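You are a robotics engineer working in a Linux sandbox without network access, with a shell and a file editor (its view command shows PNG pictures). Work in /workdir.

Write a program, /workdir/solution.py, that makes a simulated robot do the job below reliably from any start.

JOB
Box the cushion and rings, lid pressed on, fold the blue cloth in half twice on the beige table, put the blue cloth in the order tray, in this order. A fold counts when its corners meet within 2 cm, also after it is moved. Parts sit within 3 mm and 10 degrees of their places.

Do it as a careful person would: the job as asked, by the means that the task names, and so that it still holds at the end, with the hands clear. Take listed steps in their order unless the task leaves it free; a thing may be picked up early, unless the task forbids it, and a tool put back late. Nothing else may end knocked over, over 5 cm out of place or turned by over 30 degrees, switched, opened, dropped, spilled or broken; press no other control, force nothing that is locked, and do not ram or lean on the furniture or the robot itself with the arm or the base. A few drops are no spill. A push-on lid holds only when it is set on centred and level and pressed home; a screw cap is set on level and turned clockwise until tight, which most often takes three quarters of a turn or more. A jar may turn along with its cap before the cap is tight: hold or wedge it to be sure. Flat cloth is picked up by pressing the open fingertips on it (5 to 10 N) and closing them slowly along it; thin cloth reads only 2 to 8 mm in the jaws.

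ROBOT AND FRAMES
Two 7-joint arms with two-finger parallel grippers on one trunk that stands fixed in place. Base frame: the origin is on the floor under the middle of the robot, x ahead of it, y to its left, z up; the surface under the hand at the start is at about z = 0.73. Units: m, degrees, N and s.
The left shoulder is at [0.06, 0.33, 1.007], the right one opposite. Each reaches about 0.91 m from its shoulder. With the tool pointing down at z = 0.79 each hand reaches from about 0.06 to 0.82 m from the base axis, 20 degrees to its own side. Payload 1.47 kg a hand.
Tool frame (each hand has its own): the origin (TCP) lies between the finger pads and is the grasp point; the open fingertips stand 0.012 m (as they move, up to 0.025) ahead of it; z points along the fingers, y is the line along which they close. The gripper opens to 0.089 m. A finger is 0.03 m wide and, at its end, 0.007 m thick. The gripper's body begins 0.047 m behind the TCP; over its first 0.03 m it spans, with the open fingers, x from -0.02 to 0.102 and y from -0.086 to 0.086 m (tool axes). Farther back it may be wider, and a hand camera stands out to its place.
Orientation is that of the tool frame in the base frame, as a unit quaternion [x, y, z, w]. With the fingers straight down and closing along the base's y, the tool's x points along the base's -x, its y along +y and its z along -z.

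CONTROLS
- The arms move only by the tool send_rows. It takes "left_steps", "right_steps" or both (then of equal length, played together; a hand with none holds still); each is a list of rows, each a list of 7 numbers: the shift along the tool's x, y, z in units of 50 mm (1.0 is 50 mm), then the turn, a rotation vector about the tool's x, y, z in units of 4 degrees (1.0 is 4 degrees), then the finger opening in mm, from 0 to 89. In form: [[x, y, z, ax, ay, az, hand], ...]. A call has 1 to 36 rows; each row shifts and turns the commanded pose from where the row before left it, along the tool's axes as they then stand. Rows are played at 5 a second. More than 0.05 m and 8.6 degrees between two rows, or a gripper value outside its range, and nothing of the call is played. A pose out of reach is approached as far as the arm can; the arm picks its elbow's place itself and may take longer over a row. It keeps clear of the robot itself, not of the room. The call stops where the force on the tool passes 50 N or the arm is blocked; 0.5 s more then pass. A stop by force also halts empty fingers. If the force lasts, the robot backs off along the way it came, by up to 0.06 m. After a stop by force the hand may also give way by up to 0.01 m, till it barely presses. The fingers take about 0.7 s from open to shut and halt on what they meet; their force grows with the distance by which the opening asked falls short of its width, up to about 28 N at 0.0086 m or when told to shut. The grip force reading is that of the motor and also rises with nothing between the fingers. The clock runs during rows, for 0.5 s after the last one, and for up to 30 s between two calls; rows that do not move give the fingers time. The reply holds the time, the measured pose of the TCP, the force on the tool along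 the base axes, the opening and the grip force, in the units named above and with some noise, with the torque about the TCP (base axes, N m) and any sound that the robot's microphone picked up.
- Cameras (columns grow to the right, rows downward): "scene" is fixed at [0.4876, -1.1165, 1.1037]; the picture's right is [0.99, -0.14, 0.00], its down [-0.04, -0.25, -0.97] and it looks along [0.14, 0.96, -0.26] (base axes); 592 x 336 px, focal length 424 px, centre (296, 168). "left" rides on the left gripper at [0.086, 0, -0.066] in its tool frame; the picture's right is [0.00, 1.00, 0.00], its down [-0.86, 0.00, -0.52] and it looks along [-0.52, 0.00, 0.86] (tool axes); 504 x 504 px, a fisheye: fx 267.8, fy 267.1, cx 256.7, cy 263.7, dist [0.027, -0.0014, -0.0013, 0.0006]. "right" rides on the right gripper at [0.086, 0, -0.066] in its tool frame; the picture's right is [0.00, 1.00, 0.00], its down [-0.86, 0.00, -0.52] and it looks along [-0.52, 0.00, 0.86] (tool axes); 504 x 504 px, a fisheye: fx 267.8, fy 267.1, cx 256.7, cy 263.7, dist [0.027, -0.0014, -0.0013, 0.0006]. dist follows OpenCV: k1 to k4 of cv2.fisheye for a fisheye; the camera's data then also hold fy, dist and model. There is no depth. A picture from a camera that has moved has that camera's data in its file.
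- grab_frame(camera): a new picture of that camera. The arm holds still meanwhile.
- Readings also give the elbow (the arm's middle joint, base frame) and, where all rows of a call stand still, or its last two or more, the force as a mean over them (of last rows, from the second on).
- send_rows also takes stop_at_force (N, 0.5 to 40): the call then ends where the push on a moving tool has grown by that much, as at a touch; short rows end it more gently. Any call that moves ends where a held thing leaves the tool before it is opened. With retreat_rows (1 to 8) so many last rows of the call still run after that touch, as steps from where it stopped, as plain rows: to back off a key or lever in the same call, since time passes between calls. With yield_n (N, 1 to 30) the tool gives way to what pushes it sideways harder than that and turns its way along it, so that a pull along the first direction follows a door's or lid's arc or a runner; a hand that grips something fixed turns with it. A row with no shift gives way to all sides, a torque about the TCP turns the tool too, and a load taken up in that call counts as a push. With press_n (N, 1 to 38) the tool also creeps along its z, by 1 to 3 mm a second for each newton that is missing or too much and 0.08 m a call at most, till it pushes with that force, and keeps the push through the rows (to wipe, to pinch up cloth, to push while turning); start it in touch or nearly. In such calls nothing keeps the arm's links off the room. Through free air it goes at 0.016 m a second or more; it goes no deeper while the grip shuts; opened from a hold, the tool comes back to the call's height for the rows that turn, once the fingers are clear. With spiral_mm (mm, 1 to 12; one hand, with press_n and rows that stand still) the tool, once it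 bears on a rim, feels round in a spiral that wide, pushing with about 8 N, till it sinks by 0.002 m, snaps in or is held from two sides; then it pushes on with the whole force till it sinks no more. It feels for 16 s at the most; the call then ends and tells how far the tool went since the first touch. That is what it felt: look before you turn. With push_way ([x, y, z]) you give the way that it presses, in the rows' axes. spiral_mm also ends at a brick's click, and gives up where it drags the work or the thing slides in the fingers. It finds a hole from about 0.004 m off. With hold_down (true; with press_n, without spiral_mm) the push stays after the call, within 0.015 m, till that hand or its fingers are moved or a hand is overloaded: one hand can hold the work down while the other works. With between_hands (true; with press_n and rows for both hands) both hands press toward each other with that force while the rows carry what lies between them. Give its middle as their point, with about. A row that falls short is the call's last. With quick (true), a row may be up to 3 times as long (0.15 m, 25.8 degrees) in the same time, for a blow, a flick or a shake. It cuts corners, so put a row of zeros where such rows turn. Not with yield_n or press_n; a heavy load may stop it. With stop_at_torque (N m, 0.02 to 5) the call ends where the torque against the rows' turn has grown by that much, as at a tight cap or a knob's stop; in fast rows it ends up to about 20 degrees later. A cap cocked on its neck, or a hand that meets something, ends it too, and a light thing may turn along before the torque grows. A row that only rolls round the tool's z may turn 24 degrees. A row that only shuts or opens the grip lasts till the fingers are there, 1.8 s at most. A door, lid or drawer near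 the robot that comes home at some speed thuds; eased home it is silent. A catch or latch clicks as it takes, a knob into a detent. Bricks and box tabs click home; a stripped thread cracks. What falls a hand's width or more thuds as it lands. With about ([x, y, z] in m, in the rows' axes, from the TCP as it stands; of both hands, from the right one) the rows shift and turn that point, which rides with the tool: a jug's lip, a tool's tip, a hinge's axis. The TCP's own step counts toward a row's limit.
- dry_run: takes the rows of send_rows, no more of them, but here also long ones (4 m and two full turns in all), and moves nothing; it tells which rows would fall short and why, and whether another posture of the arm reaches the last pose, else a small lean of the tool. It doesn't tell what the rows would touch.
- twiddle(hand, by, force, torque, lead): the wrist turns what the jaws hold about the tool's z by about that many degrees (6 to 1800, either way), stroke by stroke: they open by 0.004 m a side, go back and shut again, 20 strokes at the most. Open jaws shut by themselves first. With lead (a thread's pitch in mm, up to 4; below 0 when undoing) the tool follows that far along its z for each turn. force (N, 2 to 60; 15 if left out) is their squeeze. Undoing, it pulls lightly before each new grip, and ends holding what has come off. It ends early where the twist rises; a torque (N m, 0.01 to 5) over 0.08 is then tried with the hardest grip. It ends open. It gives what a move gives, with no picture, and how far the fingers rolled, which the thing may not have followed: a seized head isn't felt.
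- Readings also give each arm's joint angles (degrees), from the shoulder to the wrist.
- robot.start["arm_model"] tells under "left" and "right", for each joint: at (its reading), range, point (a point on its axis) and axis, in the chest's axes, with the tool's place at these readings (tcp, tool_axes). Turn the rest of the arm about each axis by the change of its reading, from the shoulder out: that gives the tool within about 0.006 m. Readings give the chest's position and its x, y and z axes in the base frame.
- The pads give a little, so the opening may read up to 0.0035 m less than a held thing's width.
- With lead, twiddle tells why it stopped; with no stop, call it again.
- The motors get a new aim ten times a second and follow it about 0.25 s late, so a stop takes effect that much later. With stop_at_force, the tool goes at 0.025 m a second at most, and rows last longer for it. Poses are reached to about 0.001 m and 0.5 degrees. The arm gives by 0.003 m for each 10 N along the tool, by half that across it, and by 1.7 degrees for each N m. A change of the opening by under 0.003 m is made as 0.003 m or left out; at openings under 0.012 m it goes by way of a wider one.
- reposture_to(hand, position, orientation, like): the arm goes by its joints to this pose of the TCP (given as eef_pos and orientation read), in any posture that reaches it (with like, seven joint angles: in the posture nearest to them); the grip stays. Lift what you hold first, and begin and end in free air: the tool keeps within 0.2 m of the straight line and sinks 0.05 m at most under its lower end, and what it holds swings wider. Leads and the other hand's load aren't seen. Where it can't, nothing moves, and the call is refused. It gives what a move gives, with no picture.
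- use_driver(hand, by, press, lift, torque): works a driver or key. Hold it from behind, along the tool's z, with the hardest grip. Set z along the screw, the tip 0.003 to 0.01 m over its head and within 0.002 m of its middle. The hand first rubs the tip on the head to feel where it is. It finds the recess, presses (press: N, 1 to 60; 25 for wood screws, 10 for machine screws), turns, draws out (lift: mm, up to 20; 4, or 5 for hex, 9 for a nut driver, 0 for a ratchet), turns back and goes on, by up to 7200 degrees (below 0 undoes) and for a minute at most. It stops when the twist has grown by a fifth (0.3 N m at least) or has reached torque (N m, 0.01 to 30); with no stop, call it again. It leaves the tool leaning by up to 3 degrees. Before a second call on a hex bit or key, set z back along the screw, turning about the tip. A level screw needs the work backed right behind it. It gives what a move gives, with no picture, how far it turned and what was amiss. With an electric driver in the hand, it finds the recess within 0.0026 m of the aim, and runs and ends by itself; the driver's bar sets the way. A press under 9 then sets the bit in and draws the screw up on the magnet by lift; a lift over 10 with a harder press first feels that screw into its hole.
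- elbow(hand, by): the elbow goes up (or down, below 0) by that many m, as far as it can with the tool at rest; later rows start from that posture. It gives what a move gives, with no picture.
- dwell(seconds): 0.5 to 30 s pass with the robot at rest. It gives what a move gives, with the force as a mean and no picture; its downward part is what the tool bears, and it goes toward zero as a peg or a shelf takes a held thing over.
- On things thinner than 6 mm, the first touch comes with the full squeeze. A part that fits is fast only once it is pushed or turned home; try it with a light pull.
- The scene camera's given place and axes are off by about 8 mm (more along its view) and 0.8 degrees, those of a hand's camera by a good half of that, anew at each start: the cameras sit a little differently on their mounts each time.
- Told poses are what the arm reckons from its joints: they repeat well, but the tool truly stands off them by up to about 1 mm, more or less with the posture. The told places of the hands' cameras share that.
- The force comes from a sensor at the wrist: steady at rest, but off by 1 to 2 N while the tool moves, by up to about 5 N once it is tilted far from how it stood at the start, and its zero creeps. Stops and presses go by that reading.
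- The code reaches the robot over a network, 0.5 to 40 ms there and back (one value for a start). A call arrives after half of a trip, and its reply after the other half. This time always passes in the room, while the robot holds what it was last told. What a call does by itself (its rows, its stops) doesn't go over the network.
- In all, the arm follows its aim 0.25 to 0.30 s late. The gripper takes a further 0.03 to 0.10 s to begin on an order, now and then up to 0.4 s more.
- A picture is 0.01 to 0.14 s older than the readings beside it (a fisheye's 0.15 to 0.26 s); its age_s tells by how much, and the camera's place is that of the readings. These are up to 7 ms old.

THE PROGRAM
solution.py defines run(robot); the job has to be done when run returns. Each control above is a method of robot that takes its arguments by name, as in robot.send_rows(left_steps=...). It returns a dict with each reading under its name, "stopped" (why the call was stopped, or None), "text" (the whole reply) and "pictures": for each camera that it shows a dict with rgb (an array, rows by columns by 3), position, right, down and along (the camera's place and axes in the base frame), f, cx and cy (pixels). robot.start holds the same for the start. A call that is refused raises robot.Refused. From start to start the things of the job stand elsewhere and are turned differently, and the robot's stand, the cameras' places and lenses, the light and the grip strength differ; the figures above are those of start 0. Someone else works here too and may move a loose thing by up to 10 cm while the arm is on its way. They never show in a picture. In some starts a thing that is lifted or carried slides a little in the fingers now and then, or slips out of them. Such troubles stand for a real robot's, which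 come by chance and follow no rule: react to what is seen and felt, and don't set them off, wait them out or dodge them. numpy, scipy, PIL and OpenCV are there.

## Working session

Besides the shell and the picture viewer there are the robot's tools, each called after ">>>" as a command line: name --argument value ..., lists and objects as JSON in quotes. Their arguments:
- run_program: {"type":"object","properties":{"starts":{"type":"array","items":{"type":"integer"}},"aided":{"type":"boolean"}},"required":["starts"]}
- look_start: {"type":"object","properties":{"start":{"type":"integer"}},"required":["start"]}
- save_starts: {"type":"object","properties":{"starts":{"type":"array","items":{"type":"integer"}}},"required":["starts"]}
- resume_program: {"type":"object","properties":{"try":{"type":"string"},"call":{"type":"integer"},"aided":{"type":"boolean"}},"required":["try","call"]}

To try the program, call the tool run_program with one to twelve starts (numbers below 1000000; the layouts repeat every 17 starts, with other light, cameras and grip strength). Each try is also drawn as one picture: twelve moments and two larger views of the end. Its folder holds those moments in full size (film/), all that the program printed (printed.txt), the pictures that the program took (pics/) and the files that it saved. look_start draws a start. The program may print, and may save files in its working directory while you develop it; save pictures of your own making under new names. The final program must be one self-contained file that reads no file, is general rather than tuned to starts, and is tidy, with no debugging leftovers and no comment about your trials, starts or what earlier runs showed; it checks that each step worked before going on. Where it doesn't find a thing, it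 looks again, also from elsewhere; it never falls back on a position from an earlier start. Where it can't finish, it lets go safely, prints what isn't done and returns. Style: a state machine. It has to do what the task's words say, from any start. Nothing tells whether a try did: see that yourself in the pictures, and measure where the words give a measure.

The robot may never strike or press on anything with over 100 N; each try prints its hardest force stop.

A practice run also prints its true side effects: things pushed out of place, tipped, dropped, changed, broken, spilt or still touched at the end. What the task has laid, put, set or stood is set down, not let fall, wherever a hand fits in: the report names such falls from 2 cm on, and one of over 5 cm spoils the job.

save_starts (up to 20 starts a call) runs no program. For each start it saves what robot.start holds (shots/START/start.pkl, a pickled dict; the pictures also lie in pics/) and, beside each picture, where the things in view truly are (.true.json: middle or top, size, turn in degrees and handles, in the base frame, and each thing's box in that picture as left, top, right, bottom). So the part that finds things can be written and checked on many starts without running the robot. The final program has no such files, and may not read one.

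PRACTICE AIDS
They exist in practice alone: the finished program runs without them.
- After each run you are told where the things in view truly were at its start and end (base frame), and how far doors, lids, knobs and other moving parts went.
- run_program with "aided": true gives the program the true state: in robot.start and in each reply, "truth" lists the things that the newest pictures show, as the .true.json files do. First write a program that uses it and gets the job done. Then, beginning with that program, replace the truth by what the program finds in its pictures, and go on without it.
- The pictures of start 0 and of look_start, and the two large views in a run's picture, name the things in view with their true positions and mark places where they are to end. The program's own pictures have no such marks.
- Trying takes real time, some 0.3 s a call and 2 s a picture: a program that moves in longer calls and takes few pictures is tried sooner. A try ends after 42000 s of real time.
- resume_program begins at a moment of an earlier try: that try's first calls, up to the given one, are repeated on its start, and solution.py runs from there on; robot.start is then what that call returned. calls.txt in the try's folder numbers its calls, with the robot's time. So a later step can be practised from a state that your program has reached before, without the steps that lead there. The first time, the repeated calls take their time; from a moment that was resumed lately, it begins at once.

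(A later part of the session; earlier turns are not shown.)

```bash
cd /workdir && wc -l dev/*.py | tail -60 && cat dev/folding.py
```

```text
    20 dev/m1.py
    20 dev/m2.py
    25 dev/m3.py
    26 dev/m4.py
    21 dev/mkctx.py
    21 dev/mlib.py
   235 dev/motion.py
   154 dev/outline.py
    34 dev/p1.py
     8 dev/p2.py
    27 dev/p3.py
    15 dev/p4.py
    24 dev/p5.py
    28 dev/p6.py
    31 dev/p7.py
   294 dev/parts.py
    37 dev/q1.py
    13 dev/q10.py
    17 dev/q11.py
    11 dev/q12.py
    29 dev/q13.py
    13 dev/q14.py
    23 dev/q15.py
    27 dev/q16.py
    17 dev/q17.py
    18 dev/q18.py
    11 dev/q19.py
    54 dev/q2.py
    54 dev/q3.py
    41 dev/q4.py
    38 dev/q5.py
    17 dev/q6.py
    21 dev/q7.py
    14 dev/q8.py
    23 dev/q9.py
    18 dev/qlib.py
    14 dev/r1.py
    38 dev/spy.py
   110 dev/spyc.py
    15 dev/t_all.py
    12 dev/t_bias.py
    10 dev/t_board.py
     7 dev/t_c13.py
    12 dev/t_c2.py
    16 dev/t_cal.py
    16 dev/t_cal2.py
    23 dev/t_col.py
    41 dev/t_fit.py
    24 dev/t_flat.py
    13 dev/t_hull.py
     8 dev/t_j.py
    24 dev/t_lay.py
    20 dev/t_out.py
    13 dev/t_pin.py
    10 dev/t_quad.py
    11 dev/t_r13.py
    13 dev/t_spot.py
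     7 dev/t_tray.py
     1 dev/var.py
  5532 total


# --------------------------------------------------------------------------
# Spreading, folding and delivering the cloth
# --------------------------------------------------------------------------

def leaning(hand, tips, yaw, way, most, farthest):
    """The pose with the shut fingertips at a point, leaning one way only as far as the reach needs."""
    for degrees in range(0, most + 1, 2):
        pose = tilted(tips, yaw, way, degrees)
        if in_reach(hand, pose, farthest):
            return pose
    return None


def slanted(pose, way, degrees):
    """A pose turned about its shut fingertips, so that the fingers slant more towards a heading."""
    turned = Pose(pose.p, pose.yaw, pose.lean + np.radians(degrees) * np.cross(-UP, at(direction(way), 0)))
    return turned.shifted(tip_reach(0) * (pose.R - turned.R)[:, 2])


def tilted(tips, yaw, way, degrees):
    """The pose with the shut fingertips at a point and the fingers slanting towards a heading."""
    return slanted(Pose(tips + tip_reach(0) * UP, yaw), way, degrees)


def reaching(hand, tips, yaw):
    outward = heading(np.asarray(tips)[:2] - SHOULDER[hand])
    pose = leaning(hand, tips, yaw, outward, 70, 0.615)
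    if pose is None:
        raise Trouble(f"the {hand} hand cannot reach its place")
    return pose


def pinching(hand, tips, yaw):
    """Like reaching, but with both fingertips at one height wherever that can be done."""
    outward = heading(np.asarray(tips)[:2] - SHOULDER[hand])
    return leaning(hand, tips, yaw, nearest_angle(yaw, outward, 180), 20, 0.63) or reaching(hand, tips, yaw)


def cant(opening, thickness):
    """The slant at which one fingertip stands on cloth of this thickness and the other on the table."""
    return np.degrees(np.arcsin(thickness / (max(opening, 13) / 1000 + 0.007)))


def curve(*points):
    """A dozen points along the Bezier curve with these four control points."""
    u = np.linspace(0, 1, 13)[1:, None]
    return np.hstack([(1 - u) ** 3, 3 * u * (1 - u) ** 2, 3 * u ** 2 * (1 - u), u ** 3]) @ np.array(points)


class Grip:
    """A place where a hand pinches up a pleat, and the heading of that pleat into the cloth."""

    def __init__(self, xy, inward):
        self.xy, self.inward = np.asarray(xy, float), float(inward)

    @classmethod
    def near(cls, point, inward, inset):
        return cls(point + inset * inward, heading(inward))


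class Folding:
    """Both hands' work on the cloth."""

    CLEAR_Z = TABLE_Z + 0.11
    ASIDE = Pose((0.42, 0.37, 1.03), 180)
    SIDE = {"left": 1, "right": -1}
    LAYER = 0.0027
    INSET = 0.04

    def __init__(self, cell):
        self.cell, self.rig = cell, cell.rig
        self.held = {}
        self.opening = 40
        self.lane = None
        self.outline = None
        self.avoid = None
        self.openings = 0
        self.folds = 0
        self.calibrated = self.smoothed = self.pleats_far = False

    # ---- looking ----

    def tips(self, hand):
        pose = self.rig.pose(hand)
        return pose.p + tip_reach(0) * pose.R[:, 2]

    def go(self, paths, **options):
        for hand in paths:
            self.rig.lift_elbow(hand)
        if not self.rig.follow(paths, **options):
            raise Trouble(self.rig.reading["stopped"] or "a hand cannot reach its place")

    def withdraw(self, goals, **options):
        """Takes empty hands up and over to these poses."""
        for hand in goals:
            self.cell.rise(hand)
        for _ in range(2):
            for hand in goals:
                self.rig.lift_elbow(hand)
            arrived = self.rig.follow({hand: [goal] for hand, goal in goals.items()}, **options)
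            for hand in goals:
                if self.rig.pose(hand).p[2] > 0.95:
                    self.rig.unwind(hand)
            if arrived:
                return
        raise Trouble("a hand cannot reach its place")

    def find_tray(self):
        """Finds the tray with the left hand's camera; gives the view that shows it."""
        places = [self.cell.tray.middle] if self.cell.tray else []
        for x, y in places + [(0.45, 0.36), (0.53, 0.40), (0.38, 0.28), (0.55, 0.22)]:
            self.withdraw({"left": reaching("left", (x - 0.02, y - 0.02, 1.01), 180), "right": Cell.PARK["right"]},
                          jaw=60, rest=2)
            view = self.cell.look("left")
            tray = spot_tray(view, Grid(view.p, 0.36, 0.0015))
            if tray:
                self.cell.tray = tray
                return view
        raise Trouble("the tray was not found")

    def observe(self):
        """The cloth's outline, from over the lane, or from over the tray if it lies there."""
        over = self.lane + (0.16, 0)
        for shift in ((0, 0), (0.12, 0), (0, -0.18), (-0.05, 0.1)):
            goals = {"right": reaching("right", at(over + (-0.02, -0.08) + shift, 1.0), 180)}
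            self.withdraw(goals if self.held else {**goals, "left": self.ASIDE}, rest=2)
            outline = Outline(self.cell.look(), over)
            if not self.held and (not outline.found or self.cell.tray.distance(outline.centre) < 0):
                outline = Outline(self.find_tray(), self.cell.tray.middle)
            if outline.found:
                return outline
        raise Trouble("the cloth was not found")

    def sight(self, corners, z):
        """Takes each hand's camera over a corner, given as a guess and its outward heading, and finds it."""
        poses = {hand: reaching(hand, at(xy - 0.055 * direction(outward), TABLE_Z + 0.07),
                                nearest_angle(outward + 180, mid_yaw(hand, xy)))
                 for hand, (xy, outward) in corners.items()}
        self.withdraw(poses, jaw=20, rest=2)
        views = {hand: self.cell.look(hand) for hand in corners}
        found = {hand: close_corner(views[hand], *corners[hand], z) for hand in corners}
        if any(xy is None for xy in found.values()):
            raise Trouble("a corner of the cloth does not show clearly")
        return found

    def calibrate(self, corner, outward):
        """Finds the left camera's mounting error by looking at a flat corner from all round."""
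        views, sightings, z = [], [], TABLE_Z + 0.003
        for yaw, height in ((90, 0.07), (150, 0.13), (210, 0.07), (270, 0.07), (270, 0.13)):
            self.go({"left": [reaching("left", at(corner + 0.05 * direction(yaw), TABLE_Z + height), yaw)]}, jaw=20, rest=2)
            view = self.cell.look("left")
            found = close_corner(view, corner, outward, z)
            if found is not None:
                views.append(view)
                sightings.append(found)
        if len(views) < 4:
            raise Trouble("the left camera could not be calibrated")
        self.cell.mounts["left"], self.calibrated = mount_from_point(views, sightings, z), True

    # ---- handling ----

    def wrist_yaw(self, hand, grip, turn):
        """Of the two yaws that fit a grip, the one that leaves the wrist more room for a turn."""
        middle = mid_yaw(hand, grip.xy)
        yaws = [nearest_angle(grip.inward + side, middle) for side in (0, 180)]
        return min(yaws, key=lambda yaw: max(abs(yaw - middle), abs(yaw + turn - middle)))

    def stroke(self, jaws, ways, force, thickness=0.0):
        """Takes the jaws through these openings with the fingertips pressed down.

        Where a hand has a way, one finger goes that way and the other stays, on cloth of this thickness.
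        """
        rows = {}
        for hand, way in ways.items():
            start, first, poses = self.rig.pose(hand), self.rig.jaw[hand], []
            for jaw in jaws:
                pose = start.shifted((tip_reach(first / 1000) - tip_reach(jaw / 1000)) * start.R[:, 2])
                if way is not None:
                    pose = slanted(pose, way, cant(jaw, thickness) - cant(first, thickness))
                    pose = pose.shifted(abs(jaw - first) / 2000 * at(direction(way), 0))
                poses.append(pose)
            rows[hand] = [[*row[:6], jaw] for row, jaw in zip(self.rig.rows(hand, poses), jaws)]
        self.rig.send(rows, press_n=force)

    def touch(self, poses, force):
        """Lowers the fingertips to these poses, or till they touch, and presses."""
        for hand, pose in poses.items():
            sink = tip_reach(0) - tip_reach(self.rig.jaw[hand] / 1000)
            self.rig.move(hand, pose.shifted(-sink * UP), step=0.012, stop_at_force=0.6 * force)
        self.rig.press(poses, force, 3)

    def pinch(self, places, yaws, opening, force=10, sweep=None, thickness=0.0):
        """Presses the open fingertips evenly down and draws them together, or sweeps one towards the other."""
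        rig, self.opening = self.rig, opening
        down = {hand: slanted(pinching(hand, at(xy, TABLE_Z + 0.001), yaws[hand]), sweep or 0, cant(opening, thickness))
                for hand, xy in places.items()}
        self.go({hand: [reaching(hand, at(xy, self.CLEAR_Z), yaws[hand]), down[hand].shifted(0.04 * UP)]
                 for hand, xy in places.items()}, jaw=opening)
        self.touch(down, force)
        rig.press(places, force, 4, yield_n=1)
        self.stroke([*np.linspace(opening, 13, round((opening - 13) / 4) + 1)[1:], 0, 0],
                    dict.fromkeys(places, sweep), force, thickness)
        self.held.update(dict.fromkeys(places, 0.0))
        self.go({hand: [rig.pose(hand).shifted(0.015 * UP)] for hand in places}, step=0.008, rest=1)
        self.check_holds()

    def take_edge(self, points, way, flap, layers):
        """Pins the cloth a flap's width inside these points of an edge, and pushes the flap up against the pin."""
        opening, yaws = flap + 0.01, self.square_yaws(dict.fromkeys(points, way), points)
        self.pinch({hand: xy + (flap - opening / 2) * direction(way) for hand, xy in points.items()},
                   yaws, 1000 * opening, sweep=way, thickness=layers * self.LAYER)
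        return yaws

    def take_pleats(self, grips, turns):
        yaws = {hand: self.wrist_yaw(hand, grip, turns[hand]) for hand, grip in grips.items()}
        self.pinch({hand: grip.xy for hand, grip in grips.items()}, yaws, 40)
        self.held.update({hand: yaws[hand] - grip.inward for hand, grip in grips.items()})

    def check_holds(self):
        if not all(self.rig.width(hand) > 0.0015 for hand in self.held):
            raise Trouble("the cloth is not between the fingers")

    def let_go(self, hands):
        """Lowers the pleats to the table and strokes them open."""
        rig = self.rig
        for hand in hands:
            rig.move(hand, rig.pose(hand).shifted((TABLE_Z - 0.004 - self.tips(hand)[2]) * UP),
                     step=0.005, stop_at_force=2.5)
            rig.move(hand, rig.pose(hand).shifted(0.002 * UP))
        rig.set_jaws(hands, 13)
        self.stroke(np.linspace(13, min(self.opening + 12, 70), 8)[1:], dict.fromkeys(hands), 5)
        for hand in hands:
            del self.held[hand]
        self.lift_off(hands)

    def yaws_for(self, inwards):
        """The yaws at which the held pleats point these ways, as far as the wrists turn."""
        yaws = {}
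        for hand, inward in inwards.items():
            now, middle = self.rig.pose(hand).yaw, mid_yaw(hand, self.lane + (0.2, 0))
            yaws[hand] = np.clip(nearest_angle(inward + self.held[hand], now), middle - 150, middle + 150)
        return yaws

    def stance(self, middle, z, span, across, yaws):
        """Both hands' poses at the ends of a level line, or the one hand's at its middle."""
        return {hand: reaching(hand, at(middle + self.SIDE[hand] * span / 2 * direction(across), z), yaw)
                for hand, yaw in yaws.items()}

    def play(self, stances, **options):
        self.go({hand: [stance[hand] for stance in stances] for hand in stances[0]}, **options)

    def hang(self, middle, length, yaws):
        """Lifts the cloth clear of the table and takes it to a place; gives the hands' span."""
        tips = [self.tips(hand)[:2] for hand in sorted(yaws)]
        start, line = np.mean(tips, axis=0), tips[0] - tips[-1]
        span, across = np.linalg.norm(line), nearest_angle(heading(line), 90)
        now = {hand: self.rig.pose(hand).yaw for hand in yaws}
        self.play([self.stance(start + share * (middle - start),
                               TABLE_Z + np.interp(share, [0, 0.5], [0.4 * length, length + 0.045]),
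                               span, across + share * (90 - across),
                               {hand: now[hand] + share * (yaws[hand] - now[hand]) for hand in yaws})
                   for share in np.linspace(0, 1, 7)], step=0.035, rest=3)
        self.check_holds()
        return span

    def stretch(self, middle, span, yaws):
        """Draws the hands apart till the cloth between them is taut; gives their span."""
        z = self.tips("left")[2]

        def tension():
            return (self.rig.force("right") - self.rig.force("left"))[1] / 2

        for _ in range(12):
            before, span = tension(), span + 0.01
            self.play([self.stance(middle, z, span, 90, yaws)], rest=3)
            self.check_holds()
            if tension() > before + 0.4:
                break
        return span - 0.005

    def lay(self, end, way, length, inwards):
        """Hangs the cloth up over the lane and trails it down, the hands moving one way to an end."""
        yaws, ahead, run = self.yaws_for(inwards), direction(way), length + 0.09
        self.smoothed = False
        over = np.maximum(end - run * ahead, (self.lane[0] + 0.1, -1))
        span = self.hang(over, length, yaws)
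        if len(yaws) == 2:
            span = self.stretch(over, span, yaws)
        track = ((run, length + 0.045), (run, length + 0.015), (run - 0.07, length - 0.025), (0.025, 0.018), (0, 0.014))
        self.play([self.stance(end - to_go * ahead, TABLE_Z + height, span, 90, yaws) for to_go, height in track],
                  step=0.028)
        self.check_holds()

    def faces_out(self, grips):
        """Whether the cloth, held by these corners, has to be trailed away from the robot."""
        left = grips["left"].xy if "left" in grips else self.tips("left")[:2]
        return bool(direction(grips["right"].inward - 90) @ (left - grips["right"].xy) > 0)

    def spread(self, grips):
        """Hangs the cloth by two neighbouring corners and trails it out flat."""
        outward = self.faces_out(grips)
        inwards = {"left": -135, "right": 135} if outward else {"left": -45, "right": 45}
        self.take_pleats(grips, {hand: nearest_angle(inwards[hand] - grip.inward, 0) for hand, grip in grips.items()})
        self.lay(self.lane + (0.31 if outward else 0.02, 0), 0 if outward else 180, 0.275, inwards)
        self.let_go(["left", "right"])
        self.pleats_far = outward

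    def free_hands(self):
        """Lays down whatever the hands still hold."""
        if self.held:
            self.let_go(list(self.held))

    # ---- states ----

    def find_lane(self):
        """Finds the near end of the free lane between the tray and the board."""
        cell = self.cell
        self.find_tray()
        left, right = cell.tray.corners[:, 1].min(), cell.board.corners[:, 1].max()
        self.lane = np.array([max(cell.table.corner[0] + 0.08, 0.33), min((left + right) / 2, left - 0.18)])
        return "size up"

    def size_up(self):
        """Checks what the last step made of the cloth, and chooses the next."""
        self.outline = self.observe()
        quad = Quad(self.outline)
        if self.folds == 2 and quad.measures(0.157, 0.157, 0.02):
            return "deliver"
        if self.folds == 1 and quad.measures(0.155, 0.31, 0.025):
            return "second fold"
        if self.folds:
            self.folds, self.avoid = 0, quad.corners[3]
        if quad.measures(0.305, 0.305, 0.02, 0.012) and not self.pleats_far:
            return "first fold"
        if self.outline.cover > 0.85 and quad.measures(0.305, 0.305, 0.04, 0.06):
            return "turn over" if self.smoothed or self.pleats_far else "smooth"
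        return "turn out" if self.outline.cover > 0.62 and self.outline.hems() else "draw out"

    def draw_out(self):
        """Hangs the cloth by a corner and trails it out along its diagonal."""
        outline, tips = self.outline, self.outline.rim[::3]
        if self.avoid is None:
            order = np.argsort(np.linalg.norm(tips - SHOULDER["left"], axis=1))
        else:
            order = np.argsort(-np.linalg.norm(tips - self.avoid, axis=1))
        grips = (Grip.near(tip, outline.inward(tip), 0.027) for tip in tips[order])
        grip = next((grip for grip in grips if abs(self.cell.tray.distance(grip.xy)) > 0.035), None)
        if grip is None:
            raise Trouble("the tray's rim is in the fingers' way")
        self.avoid, self.openings = None, 0
        self.withdraw({"right": Cell.PARK["right"]})
        self.take_pleats({"left": grip}, {"left": nearest_angle(-40, grip.inward) - grip.inward})
        self.lay(self.lane + (0.01, 0.13), 140, 0.385, {"left": -40})
        return "open"

    def open_out(self):
        """With one corner in the left hand, takes a neighbouring corner, or brings one to light."""
        if not self.held:
            return "size up"
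        outline, held = self.observe(), self.tips("left")[:2]
        self.check_holds()
        neighbours = [corner for corner in outline.corners
                      if corner.clean and 0.245 < np.linalg.norm(corner.p - held) < 0.31
                      and max(leg.way @ unit(held - corner.p) for leg in corner.legs) > 0.95]
        if neighbours:
            corner = max(neighbours, key=lambda corner: min(leg.length for leg in corner.legs))
            self.spread({"right": Grip.near(corner.p, corner.inward, 0.028)})
            return "size up"
        self.openings += 1
        if self.openings > 2:
            self.avoid = held
            self.let_go(["left"])
            return "size up"
        tail = outline.farthest(held)
        ring = outline.rim[np.abs(np.linalg.norm(outline.rim - tail, axis=1) - 0.095) < 0.002]
        point = ring[np.argmax(np.linalg.norm(ring - held, axis=1))]
        grip = Grip.near(point, outline.inward(point, 0.03), 0.02)
        turn = nearest_angle(90 - heading(held - grip.xy), 0)
        self.take_pleats({"right": grip}, {"right": turn})
        self.lay(self.lane + (0.02, -0.03), 180, 0.24, {"left": -75, "right": grip.inward + turn})
        self.let_go(["right"])
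        return "open"

    def free_right_hand(self):
        """After a miss of the right hand alone, the left one keeps its corner."""
        if self.rig.width("left") > 0.0015 and self.tips("left")[2] < TABLE_Z + 0.03 and self.openings <= 3:
            self.openings += 0.5
            if "right" in self.held:
                self.let_go(["right"])
        else:
            self.free_hands()

    def turn_out(self):
        """Spreads the cloth anew by the two corners of a side that lies straight."""
        def awkward(grips):
            """Grows with the hands' lean, with a cloth laid away from the robot, and with crossed arms."""
            leans = [np.linalg.norm(pinching(hand, at(grip.xy, TABLE_Z), grip.inward).lean) for hand, grip in grips.items()]
            return sum(leans) + 0.15 * self.faces_out(grips) + 5 * max(0, grips["right"].xy[1] - grips["left"].xy[1])

        choices = [{hand: Grip.near(corner.p, corner.inward, 0.028) for hand, corner in zip(hands, hem)}
                   for hem in self.outline.hems() for hands in (("right", "left"), ("left", "right"))]
        self.spread(min(choices, key=awkward))
        return "size up"

    def square_yaws(self, ways, places):
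        """Yaws at which the jaws close along these headings, with the cameras clear of each other."""
        return {hand: nearest_angle(way + 90, 180 + 45 * self.SIDE[hand] if len(ways) == 2
                                    else mid_yaw(hand, places[hand]), 180) for hand, way in ways.items()}

    def lift_off(self, hands):
        """Raises the fingers from the cloth, moving the jaws to shed a hem that clings to a tip."""
        rig = self.rig
        self.go({hand: [rig.pose(hand).shifted(0.025 * UP)] for hand in hands}, step=0.013)
        rig.send({hand: [[0, 0, 0, 0, 0, 0, jaw] for jaw in (max(13, abs(rig.jaw[hand] - 40)),) * 3] for hand in hands})
        self.go({hand: [rig.pose(hand).shifted(0.025 * UP)] for hand in hands})

    def iron(self, ends, ways, length=0.076, slant=5):
        """Pins the cloth with one finger while the other skims its top layer out to an edge."""
        rig, yaws = self.rig, self.square_yaws(ways, ends)
        down = {hand: tilted(at(end - (length + 0.002) * direction(ways[hand]), TABLE_Z + 0.001),
                             yaws[hand], ways[hand], slant) for hand, end in ends.items()}
        self.go({hand: [rig.pose(hand).at_height(pose.p[2] + 0.05), pose.shifted(0.05 * UP)]
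                 for hand, pose in down.items()}, jaw=13, step=0.03)
        self.touch(down, 4)
        self.stroke(np.linspace(13, 13 + 1000 * length, 11)[1:], ways, 4)
        self.lift_off(ends)

    def drop(self):
        """Opens the jaws and rises, for pleats that are held just over the table."""
        rig, hands = self.rig, list(self.held)
        rig.set_jaws(hands, 13)
        rig.set_jaws(hands, 36, 3)
        self.held.clear()
        self.go({hand: [rig.pose(hand).shifted(0.045 * UP)] for hand in hands}, step=0.02)

    def lies_at(self, view, points, z):
        """Whether a view shows cloth at most of these places."""
        return view.sample(cloth_pixels(view), view.project(np.insert(points, 2, z, axis=1)[None])).mean() > 0.5

    def fold(self, starts, ends, layers):
        """Takes an edge beside these corners, carries it over on to the opposite corners and strokes it flat."""
        way, z = heading(sum(ends[hand] - starts[hand] for hand in starts)), TABLE_Z + layers * self.LAYER
        ahead, inward = direction(way), {hand: direction(way + 90 * self.SIDE[hand]) for hand in starts}
        flap, spare, slant = self.FOLDS[layers]
        edge = {hand: xy + self.INSET * inward[hand] for hand, xy in starts.items()}
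        yaws = self.take_edge(edge, way, flap, layers)
        taken = {hand: self.tips(hand)[:2] for hand in starts}

        def stance(hand, share, height):
            goal = ends[hand] + self.INSET * inward[hand] - (flap + spare) * ahead
            tips = at(taken[hand] + share * (goal - taken[hand]), TABLE_Z + height)
            return slanted(reaching(hand, tips, yaws[hand]), way + 180, share * slant)

        def carry(*track):
            self.play([{hand: stance(hand, *point) for hand in starts} for point in track], step=0.018, rest=2)
            self.check_holds()

        def lay_down(edge, way):
            self.drop()
            for aside in (0.02, -0.02):
                self.iron({hand: xy + aside * inward[hand] for hand, xy in edge.items()}, dict.fromkeys(edge, way))

        carry((0.12, 0.05), (0.3, 0.09))
        if layers > 1 and self.lies_at(self.cell.look("left"), edge["left"] + 0.015 * ahead
                                       + np.outer(np.linspace(-0.025, 0.03, 9), inward["left"]), z):
            carry((0.1, 0.04), (0, 0.018))
            lay_down(edge, way + 180)
            raise Trouble("the lower layer stayed behind")
        carry((0.5, 0.112), (0.72, 0.093))
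        if layers == 1:
            for hand in starts:
                seen = close_corner(self.cell.look(hand), ends[hand], way - 45 * self.SIDE[hand], z)
                ends[hand] = ends[hand] if seen is None else seen
        carry((0.9, 0.052), (1, 0.025), (1, z - TABLE_Z + 0.012))
        lay_down({hand: xy + self.INSET * inward[hand] for hand, xy in ends.items()}, way)

    FOLDS = {1: (0.032, -0.002, 12), 2: (0.038, 0.006, 20)}
    TRACK = ((-0.185, 0.055), (-0.12, 0.088), (-0.06, 0.092), (0.01, 0.09), (0.055, 0.05), (0.085, 0.012))

    def smooth(self):
        """Strokes all four corners out."""
        quad, self.smoothed = Quad(self.outline), True
        for pair in ({"left": quad.corner(2), "right": quad.corner(1)}, {"left": quad.corner(3), "right": quad.corner(0)}):
            self.withdraw({hand: reaching(hand, at(xy - 0.04 * direction(outward), self.CLEAR_Z), 180 + 45 * self.SIDE[hand])
                           for hand, (xy, outward) in pair.items()}, jaw=13)
            self.iron({hand: xy for hand, (xy, _) in pair.items()}, {hand: outward for hand, (_, outward) in pair.items()}, slant=3)
        return "size up"

    def turn_over(self):
        """Turns the cloth over by its far edge, so that what is tucked under comes to lie on top."""
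        quad = Quad(self.outline)
        way = heading(quad.middles[3] - quad.middles[1])
        self.take_edge({hand: quad.corners[k] + self.INSET * direction(way + 90 * self.SIDE[hand])
                        for hand, k in (("left", 2), ("right", 1))}, way, 0.032, 1)
        self.lay(self.lane + (0.045, 0), 180, 0.265, {"left": 270, "right": 90})
        self.pleats_far = False
        ends = {hand: self.tips(hand)[:2] + (-0.036, 0.015 * self.SIDE[hand]) for hand in self.held}
        self.drop()
        self.iron(ends, dict.fromkeys(ends, 180))
        return "size up"

    def first_fold(self):
        """Folds the far half of the cloth on to the near half."""
        quad, z = Quad(self.outline), TABLE_Z + 0.003
        if not self.calibrated:
            self.calibrate(*quad.corner(2))
        starts = self.sight({"left": quad.corner(2), "right": quad.corner(1)}, z)
        self.fold(starts, {"left": quad.corners[3], "right": quad.corners[0]}, 1)
        self.folds = 1
        return "size up"

    def second_fold(self):
        """Folds the left half of the strip a little beyond the right half: it creeps back when it is moved."""
        quad, z = Quad(self.outline), TABLE_Z + 0.006
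        corners = self.sight({"left": quad.corner(3), "right": quad.corner(0)}, z)
        self.withdraw({"right": Cell.PARK["right"]})
        beyond = corners["right"] + 0.004 * direction(quad.corner(0)[1] - 45)
        self.fold({"left": corners["left"]}, {"left": beyond}, 2)
        self.folds = 2
        return "size up"

    def deliver(self):
        """Pinches the corner where the creases meet, and draws the cloth low over a corner of the tray."""
        corner, outward = Quad(self.outline).corner(2)
        self.find_tray()
        tray = self.cell.tray
        ahead = direction(nearest_angle(tray.yaw + 45, 110, 90))
        place, gate = corner - 0.027 * direction(outward), tray.middle - 0.22 * ahead
        self.pinch({"left": place}, {"left": outward}, 89, 4)
        track = [at(xy, TABLE_Z + 0.015)
                 for xy in curve(place, place + 0.07 * direction(outward), gate - 0.07 * ahead, gate)]
        track += [at(tray.middle + along * ahead, TABLE_Z + height) for along, height in self.TRACK]
        path, tail = [], place - 0.1 * direction(outward)
        for tips in track:
            tail = tips[:2] + 0.1 * unit(tail - tips[:2])
            path.append(reaching("left", tips, heading(tips[:2] - tail)))
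        self.go({"left": path}, step=0.018, rest=1)
        self.check_holds()
        self.drop()
        return "inspect"

    def inspect(self):
        self.outline = Outline(self.find_tray(), self.cell.tray.middle)
        if not self.outline.found or self.cell.tray.distance(self.outline.rim).max() > -0.002 \
                or not Quad(self.outline).measures(0.153, 0.153, 0.025, 0.02):
            raise Trouble("the cloth does not lie folded in the tray")
        return "done"
```

```bash
cd /workdir && cat dev/job.py && cat dev/m3.py && cat dev/mlib.py && cat dev/full.py && cat build.sh var.sh
```

```text
# --------------------------------------------------------------------------
# The state machine
# --------------------------------------------------------------------------

class State:
    """A step, how often it may be begun, and what frees the hands and follows when it fails."""

    def __init__(self, step, tries, recover, after_trouble=None):
        self.step, self.tries, self.recover, self.after_trouble = step, tries, recover, after_trouble


class Job:
    def __init__(self, robot):
        self.robot, self.cell = robot, Cell(robot)
        self.boxing, self.folding = boxing, folding = Boxing(self.cell), Folding(self.cell)
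        self.states = {
            "survey": State(boxing.survey, 3, boxing.free_hand),
            "set box": State(boxing.set_box, 8, boxing.free_hand),
            "calibrate": State(boxing.calibrate, 4, boxing.free_hand),
            "cushion": State(boxing.put_cushion, 8, boxing.free_hand),
            "ring": State(boxing.put_ring, 18, boxing.free_hand),
            "lid": State(boxing.put_lid, 8, boxing.free_hand),
            "press": State(boxing.press_lid, 6, boxing.free_hand),
            "lane": State(folding.find_lane, 3, folding.free_hands),
            "size up": State(folding.size_up, 50, folding.free_hands),
            "draw out": State(folding.draw_out, 12, folding.free_hands, "size up"),
            "open": State(folding.open_out, 48, folding.free_right_hand),
            "turn out": State(folding.turn_out, 14, folding.free_hands, "size up"),
            "smooth": State(folding.smooth, 14, folding.free_hands, "size up"),
            "turn over": State(folding.turn_over, 8, folding.free_hands, "size up"),
            "first fold": State(folding.first_fold, 8, folding.free_hands, "size up"),
            "second fold": State(folding.second_fold, 8, folding.free_hands, "size up"),
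            "deliver": State(folding.deliver, 8, folding.free_hands, "size up"),
            "inspect": State(folding.inspect, 8, folding.free_hands, "size up"),
        }

    def attempt(self, step):
        """Runs a step; gives what it returns, or None if it failed."""
        try:
            return step()
        except (Trouble, self.robot.Refused) as trouble:
            print(f"  trouble: {trouble}")
            return None

    def run(self, name="survey"):
        while name != "done" and self.states[name].tries:
            state = self.states[name]
            state.tries -= 1
            print(name)
            following = self.attempt(state.step)
            if following is None:
                self.attempt(state.recover)
            name = following or state.after_trouble or name
        self.attempt(self.folding.free_hands)
        self.attempt(lambda: self.folding.withdraw(Cell.PARK))
        print("done" if name == "done" else f"not done: the step '{name}' and all that follows it")


def run(robot):
    Job(robot).run()
def run(robot):
    job=restore(robot); F=job.folding; rig=F.rig; h='left'; f,inset,slant,spare,top=VAR; t=0.0022
    try:
        C=strip_corners(F); offs(F,'start'); F.withdraw({'right':Cell.PARK['right']})
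        way=heading(C['right']-C[h]); ahead=direction(way); inward=direction(way+90); op=f+10
        xy=C[h]+inset/1000*inward+(f-op/2)/1000*ahead; yaw=nearest_angle(way+90,0,180)
        down=slanted(pinching(h,at(xy,TABLE_Z+0.001),yaw),way,cant(op,t))
        F.go({h:[reaching(h,at(xy,F.CLEAR_Z),yaw),down.shifted(0.03*UP)]},jaw=op)
        F.touch({h:down},12); F.stroke([*np.linspace(op,13,round((op-13)/4)+1)[1:],0,0],{h:way},12,t)
        F.go({h:[rig.pose(h).shifted(0.015*UP)]},step=0.008,rest=1); note(F,h,'up'); F.held[h]=0
        taken=F.tips(h)[:2]; end=C['right']+inset/1000*inward; goal=end-(f+spare)/1000*ahead
        def st(s,z): return slanted(reaching(h,at(taken+s*(goal-taken),TABLE_Z+z),yaw),way+180,s*slant)
        F.go({h:[st(*p) for p in ((0.12,0.05),(0.3,0.09),(0.5,0.112))]},step=0.018,rest=2); tippic(F,h,'mid',260,220)
        F.go({h:[st(*p) for p in ((0.72,0.093),(0.9,0.052),(1,0.028),(1,top/1000))]},step=0.018,rest=2); tippic(F,h,'landed'); offs(F,'landed')
        rig.set_jaws([h],13); rig.set_jaws([h],36,3); tippic(F,h,'open'); F.held.clear()
        F.go({h:[rig.pose(h).shifted(0.045*UP)]},step=0.02); offs(F,'dropped')
        down=tilted(at(end-0.078*ahead,TABLE_Z+0.001),yaw,way,5)
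        F.go({h:[rig.pose(h).at_height(down.p[2]+0.05),down.shifted(0.05*UP)]},jaw=13,step=0.03)
        F.touch({h:down},4); note(F,h,'pin'); tippic(F,h,'pin',260,220)
        for js in ([21,29,37,45],[52,59,66],[74,82,89]):
            F.stroke(js,{h:way},4); note(F,h,js[-1]); tippic(F,h,js[-1],260,220)
        F.lift_off([h]); offs(F,'ironed')
        F.go({h:[Pose(at(end+0.005*inward,TABLE_Z+0.05),yaw)]},jaw=89,rest=2); tippic(F,h,'after')
    except Trouble as e: print('TROUBLE',e)
    finally: sheet(); finish()
def tippic(F,h,t,w=200,hh=170):
    F.rig.picture(h); im=SPY['pics'][-1][2]['rgb'][400-hh:400,257-w//2:257+w//2,::-1]
    SH.append(cv2.convertScaleAbs(cv2.resize(im,(390,340),interpolation=cv2.INTER_CUBIC),alpha=140/im.mean())); label(t)
def note(F,h,t):
    rig=F.rig; p=rig.pose(h); w=rig.width(h); M=p.R.T@np.array(rig.reading[h+'_moment']); f=p.R.T@rig.force(h)
    tip=p.p+tip_reach(w)*p.R[:,2]
    print(f"       {t} w{w*1000:.1f} G{rig.squeeze(h):.0f} z{(tip[2]-TABLE_Z)*1000:.1f} cant{np.degrees(np.arcsin(p.R[2,1])):.1f} Fy{f[1]:.1f} Fz{f[2]:.1f} arm{-M[0]/min(f[2],-1)*1000:.0f}")
def stepstroke(F,h,jaws,way,force,thickness):
    rig=F.rig; start,first,poses=rig.pose(h),rig.jaw[h],[]
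    for jaw in jaws:
        pose=start.shifted((tip_reach(first/1000)-tip_reach(jaw/1000))*start.R[:,2])
        if way is not None:
            pose=slanted(pose,way,cant(jaw,thickness)-cant(first,thickness)).shifted(abs(jaw-first)/2000*at(direction(way),0))
        poses.append(pose)
    rig.send({h:[[*row[:6],jaw] for row,jaw in zip(rig.rows(h,poses),jaws)]},press_n=force,hold_down=True)
def offs(F,t):
    C=truth(F.rig); o=LAST['order']; d=[','.join(map(str,mm(C[k]-C[o[0]]))) for k in o[1:]]
    print('       '+t,*d,'L1',mm(C[o[0]]-LAST['T0'][o[0]])[:2],'XY',mm(max(np.linalg.norm((a-b)[:2]) for a in C for b in C)),'3D',mm(max(np.linalg.norm(a-b) for a in C for b in C)))
def strip_corners(F):
    T=truth(F.rig); o=np.argsort(T[:,1]); r=sorted(o[:2],key=lambda i:T[i,2]); LAST['order']=[r[0],r[1]]+sorted(o[2:],key=lambda i:(i-r[0])%2); LAST['T0']=T
    return {'right':T[o[:2],:2].mean(0),'left':T[o[2:],:2].mean(0)}
def capped(job,minutes):
    def wrap(st):
        f=st.step
        def g():
            if time.time()-T0>60*minutes:
                for s in job.states.values(): s.tries=0
                raise Trouble('time cap')
            print(f"{job.cell.rig.reading['time']:6.1f} begin"); return f()
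        st.step=g
    for st in job.states.values(): wrap(st)
def extras(job):
    F=job.folding; su=job.states['size up'].step; ins=job.states['inspect'].step
    def size_up():
        n=su()
        if n=='deliver':
            LAST['state']='square'
            try: F.sight({'right':Quad(F.outline).corner(0)},TABLE_Z+0.008)
            except Trouble: pass
            LAST['state']=''
        return n
    def inspect():
        try: return ins()
        finally:
            if F.outline.found:
                Q=Quad(F.outline); way=nearest_angle(F.cell.tray.yaw+45,110,90); LAST['state']='tray'
                try: F.sight({'left':Q.corner(np.argmin(Q.corners@direction(way)))},TABLE_Z+0.012)
                except Trouble: pass
                LAST['state']=''
    job.states['size up'].step=size_up; job.states['inspect'].step=inspect
def run(robot):
    sys.stdout=open('log.txt','w',1)
    job=Job(robot); extras(job); capped(job,45)
    try: job.run()
    finally: finish()
#!/bin/bash
cd /workdir/dev; cat motion.py camera.py parts.py outline.py cell.py boxing.py folding.py job.py "$@" > ../solution.py; python3 -m py_compile ../solution.py
#!/bin/bash
echo "VAR=$1" > /workdir/dev/var.py; shift; /workdir/build.sh spy.py spyc.py ctx.py var.py "$@"
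```

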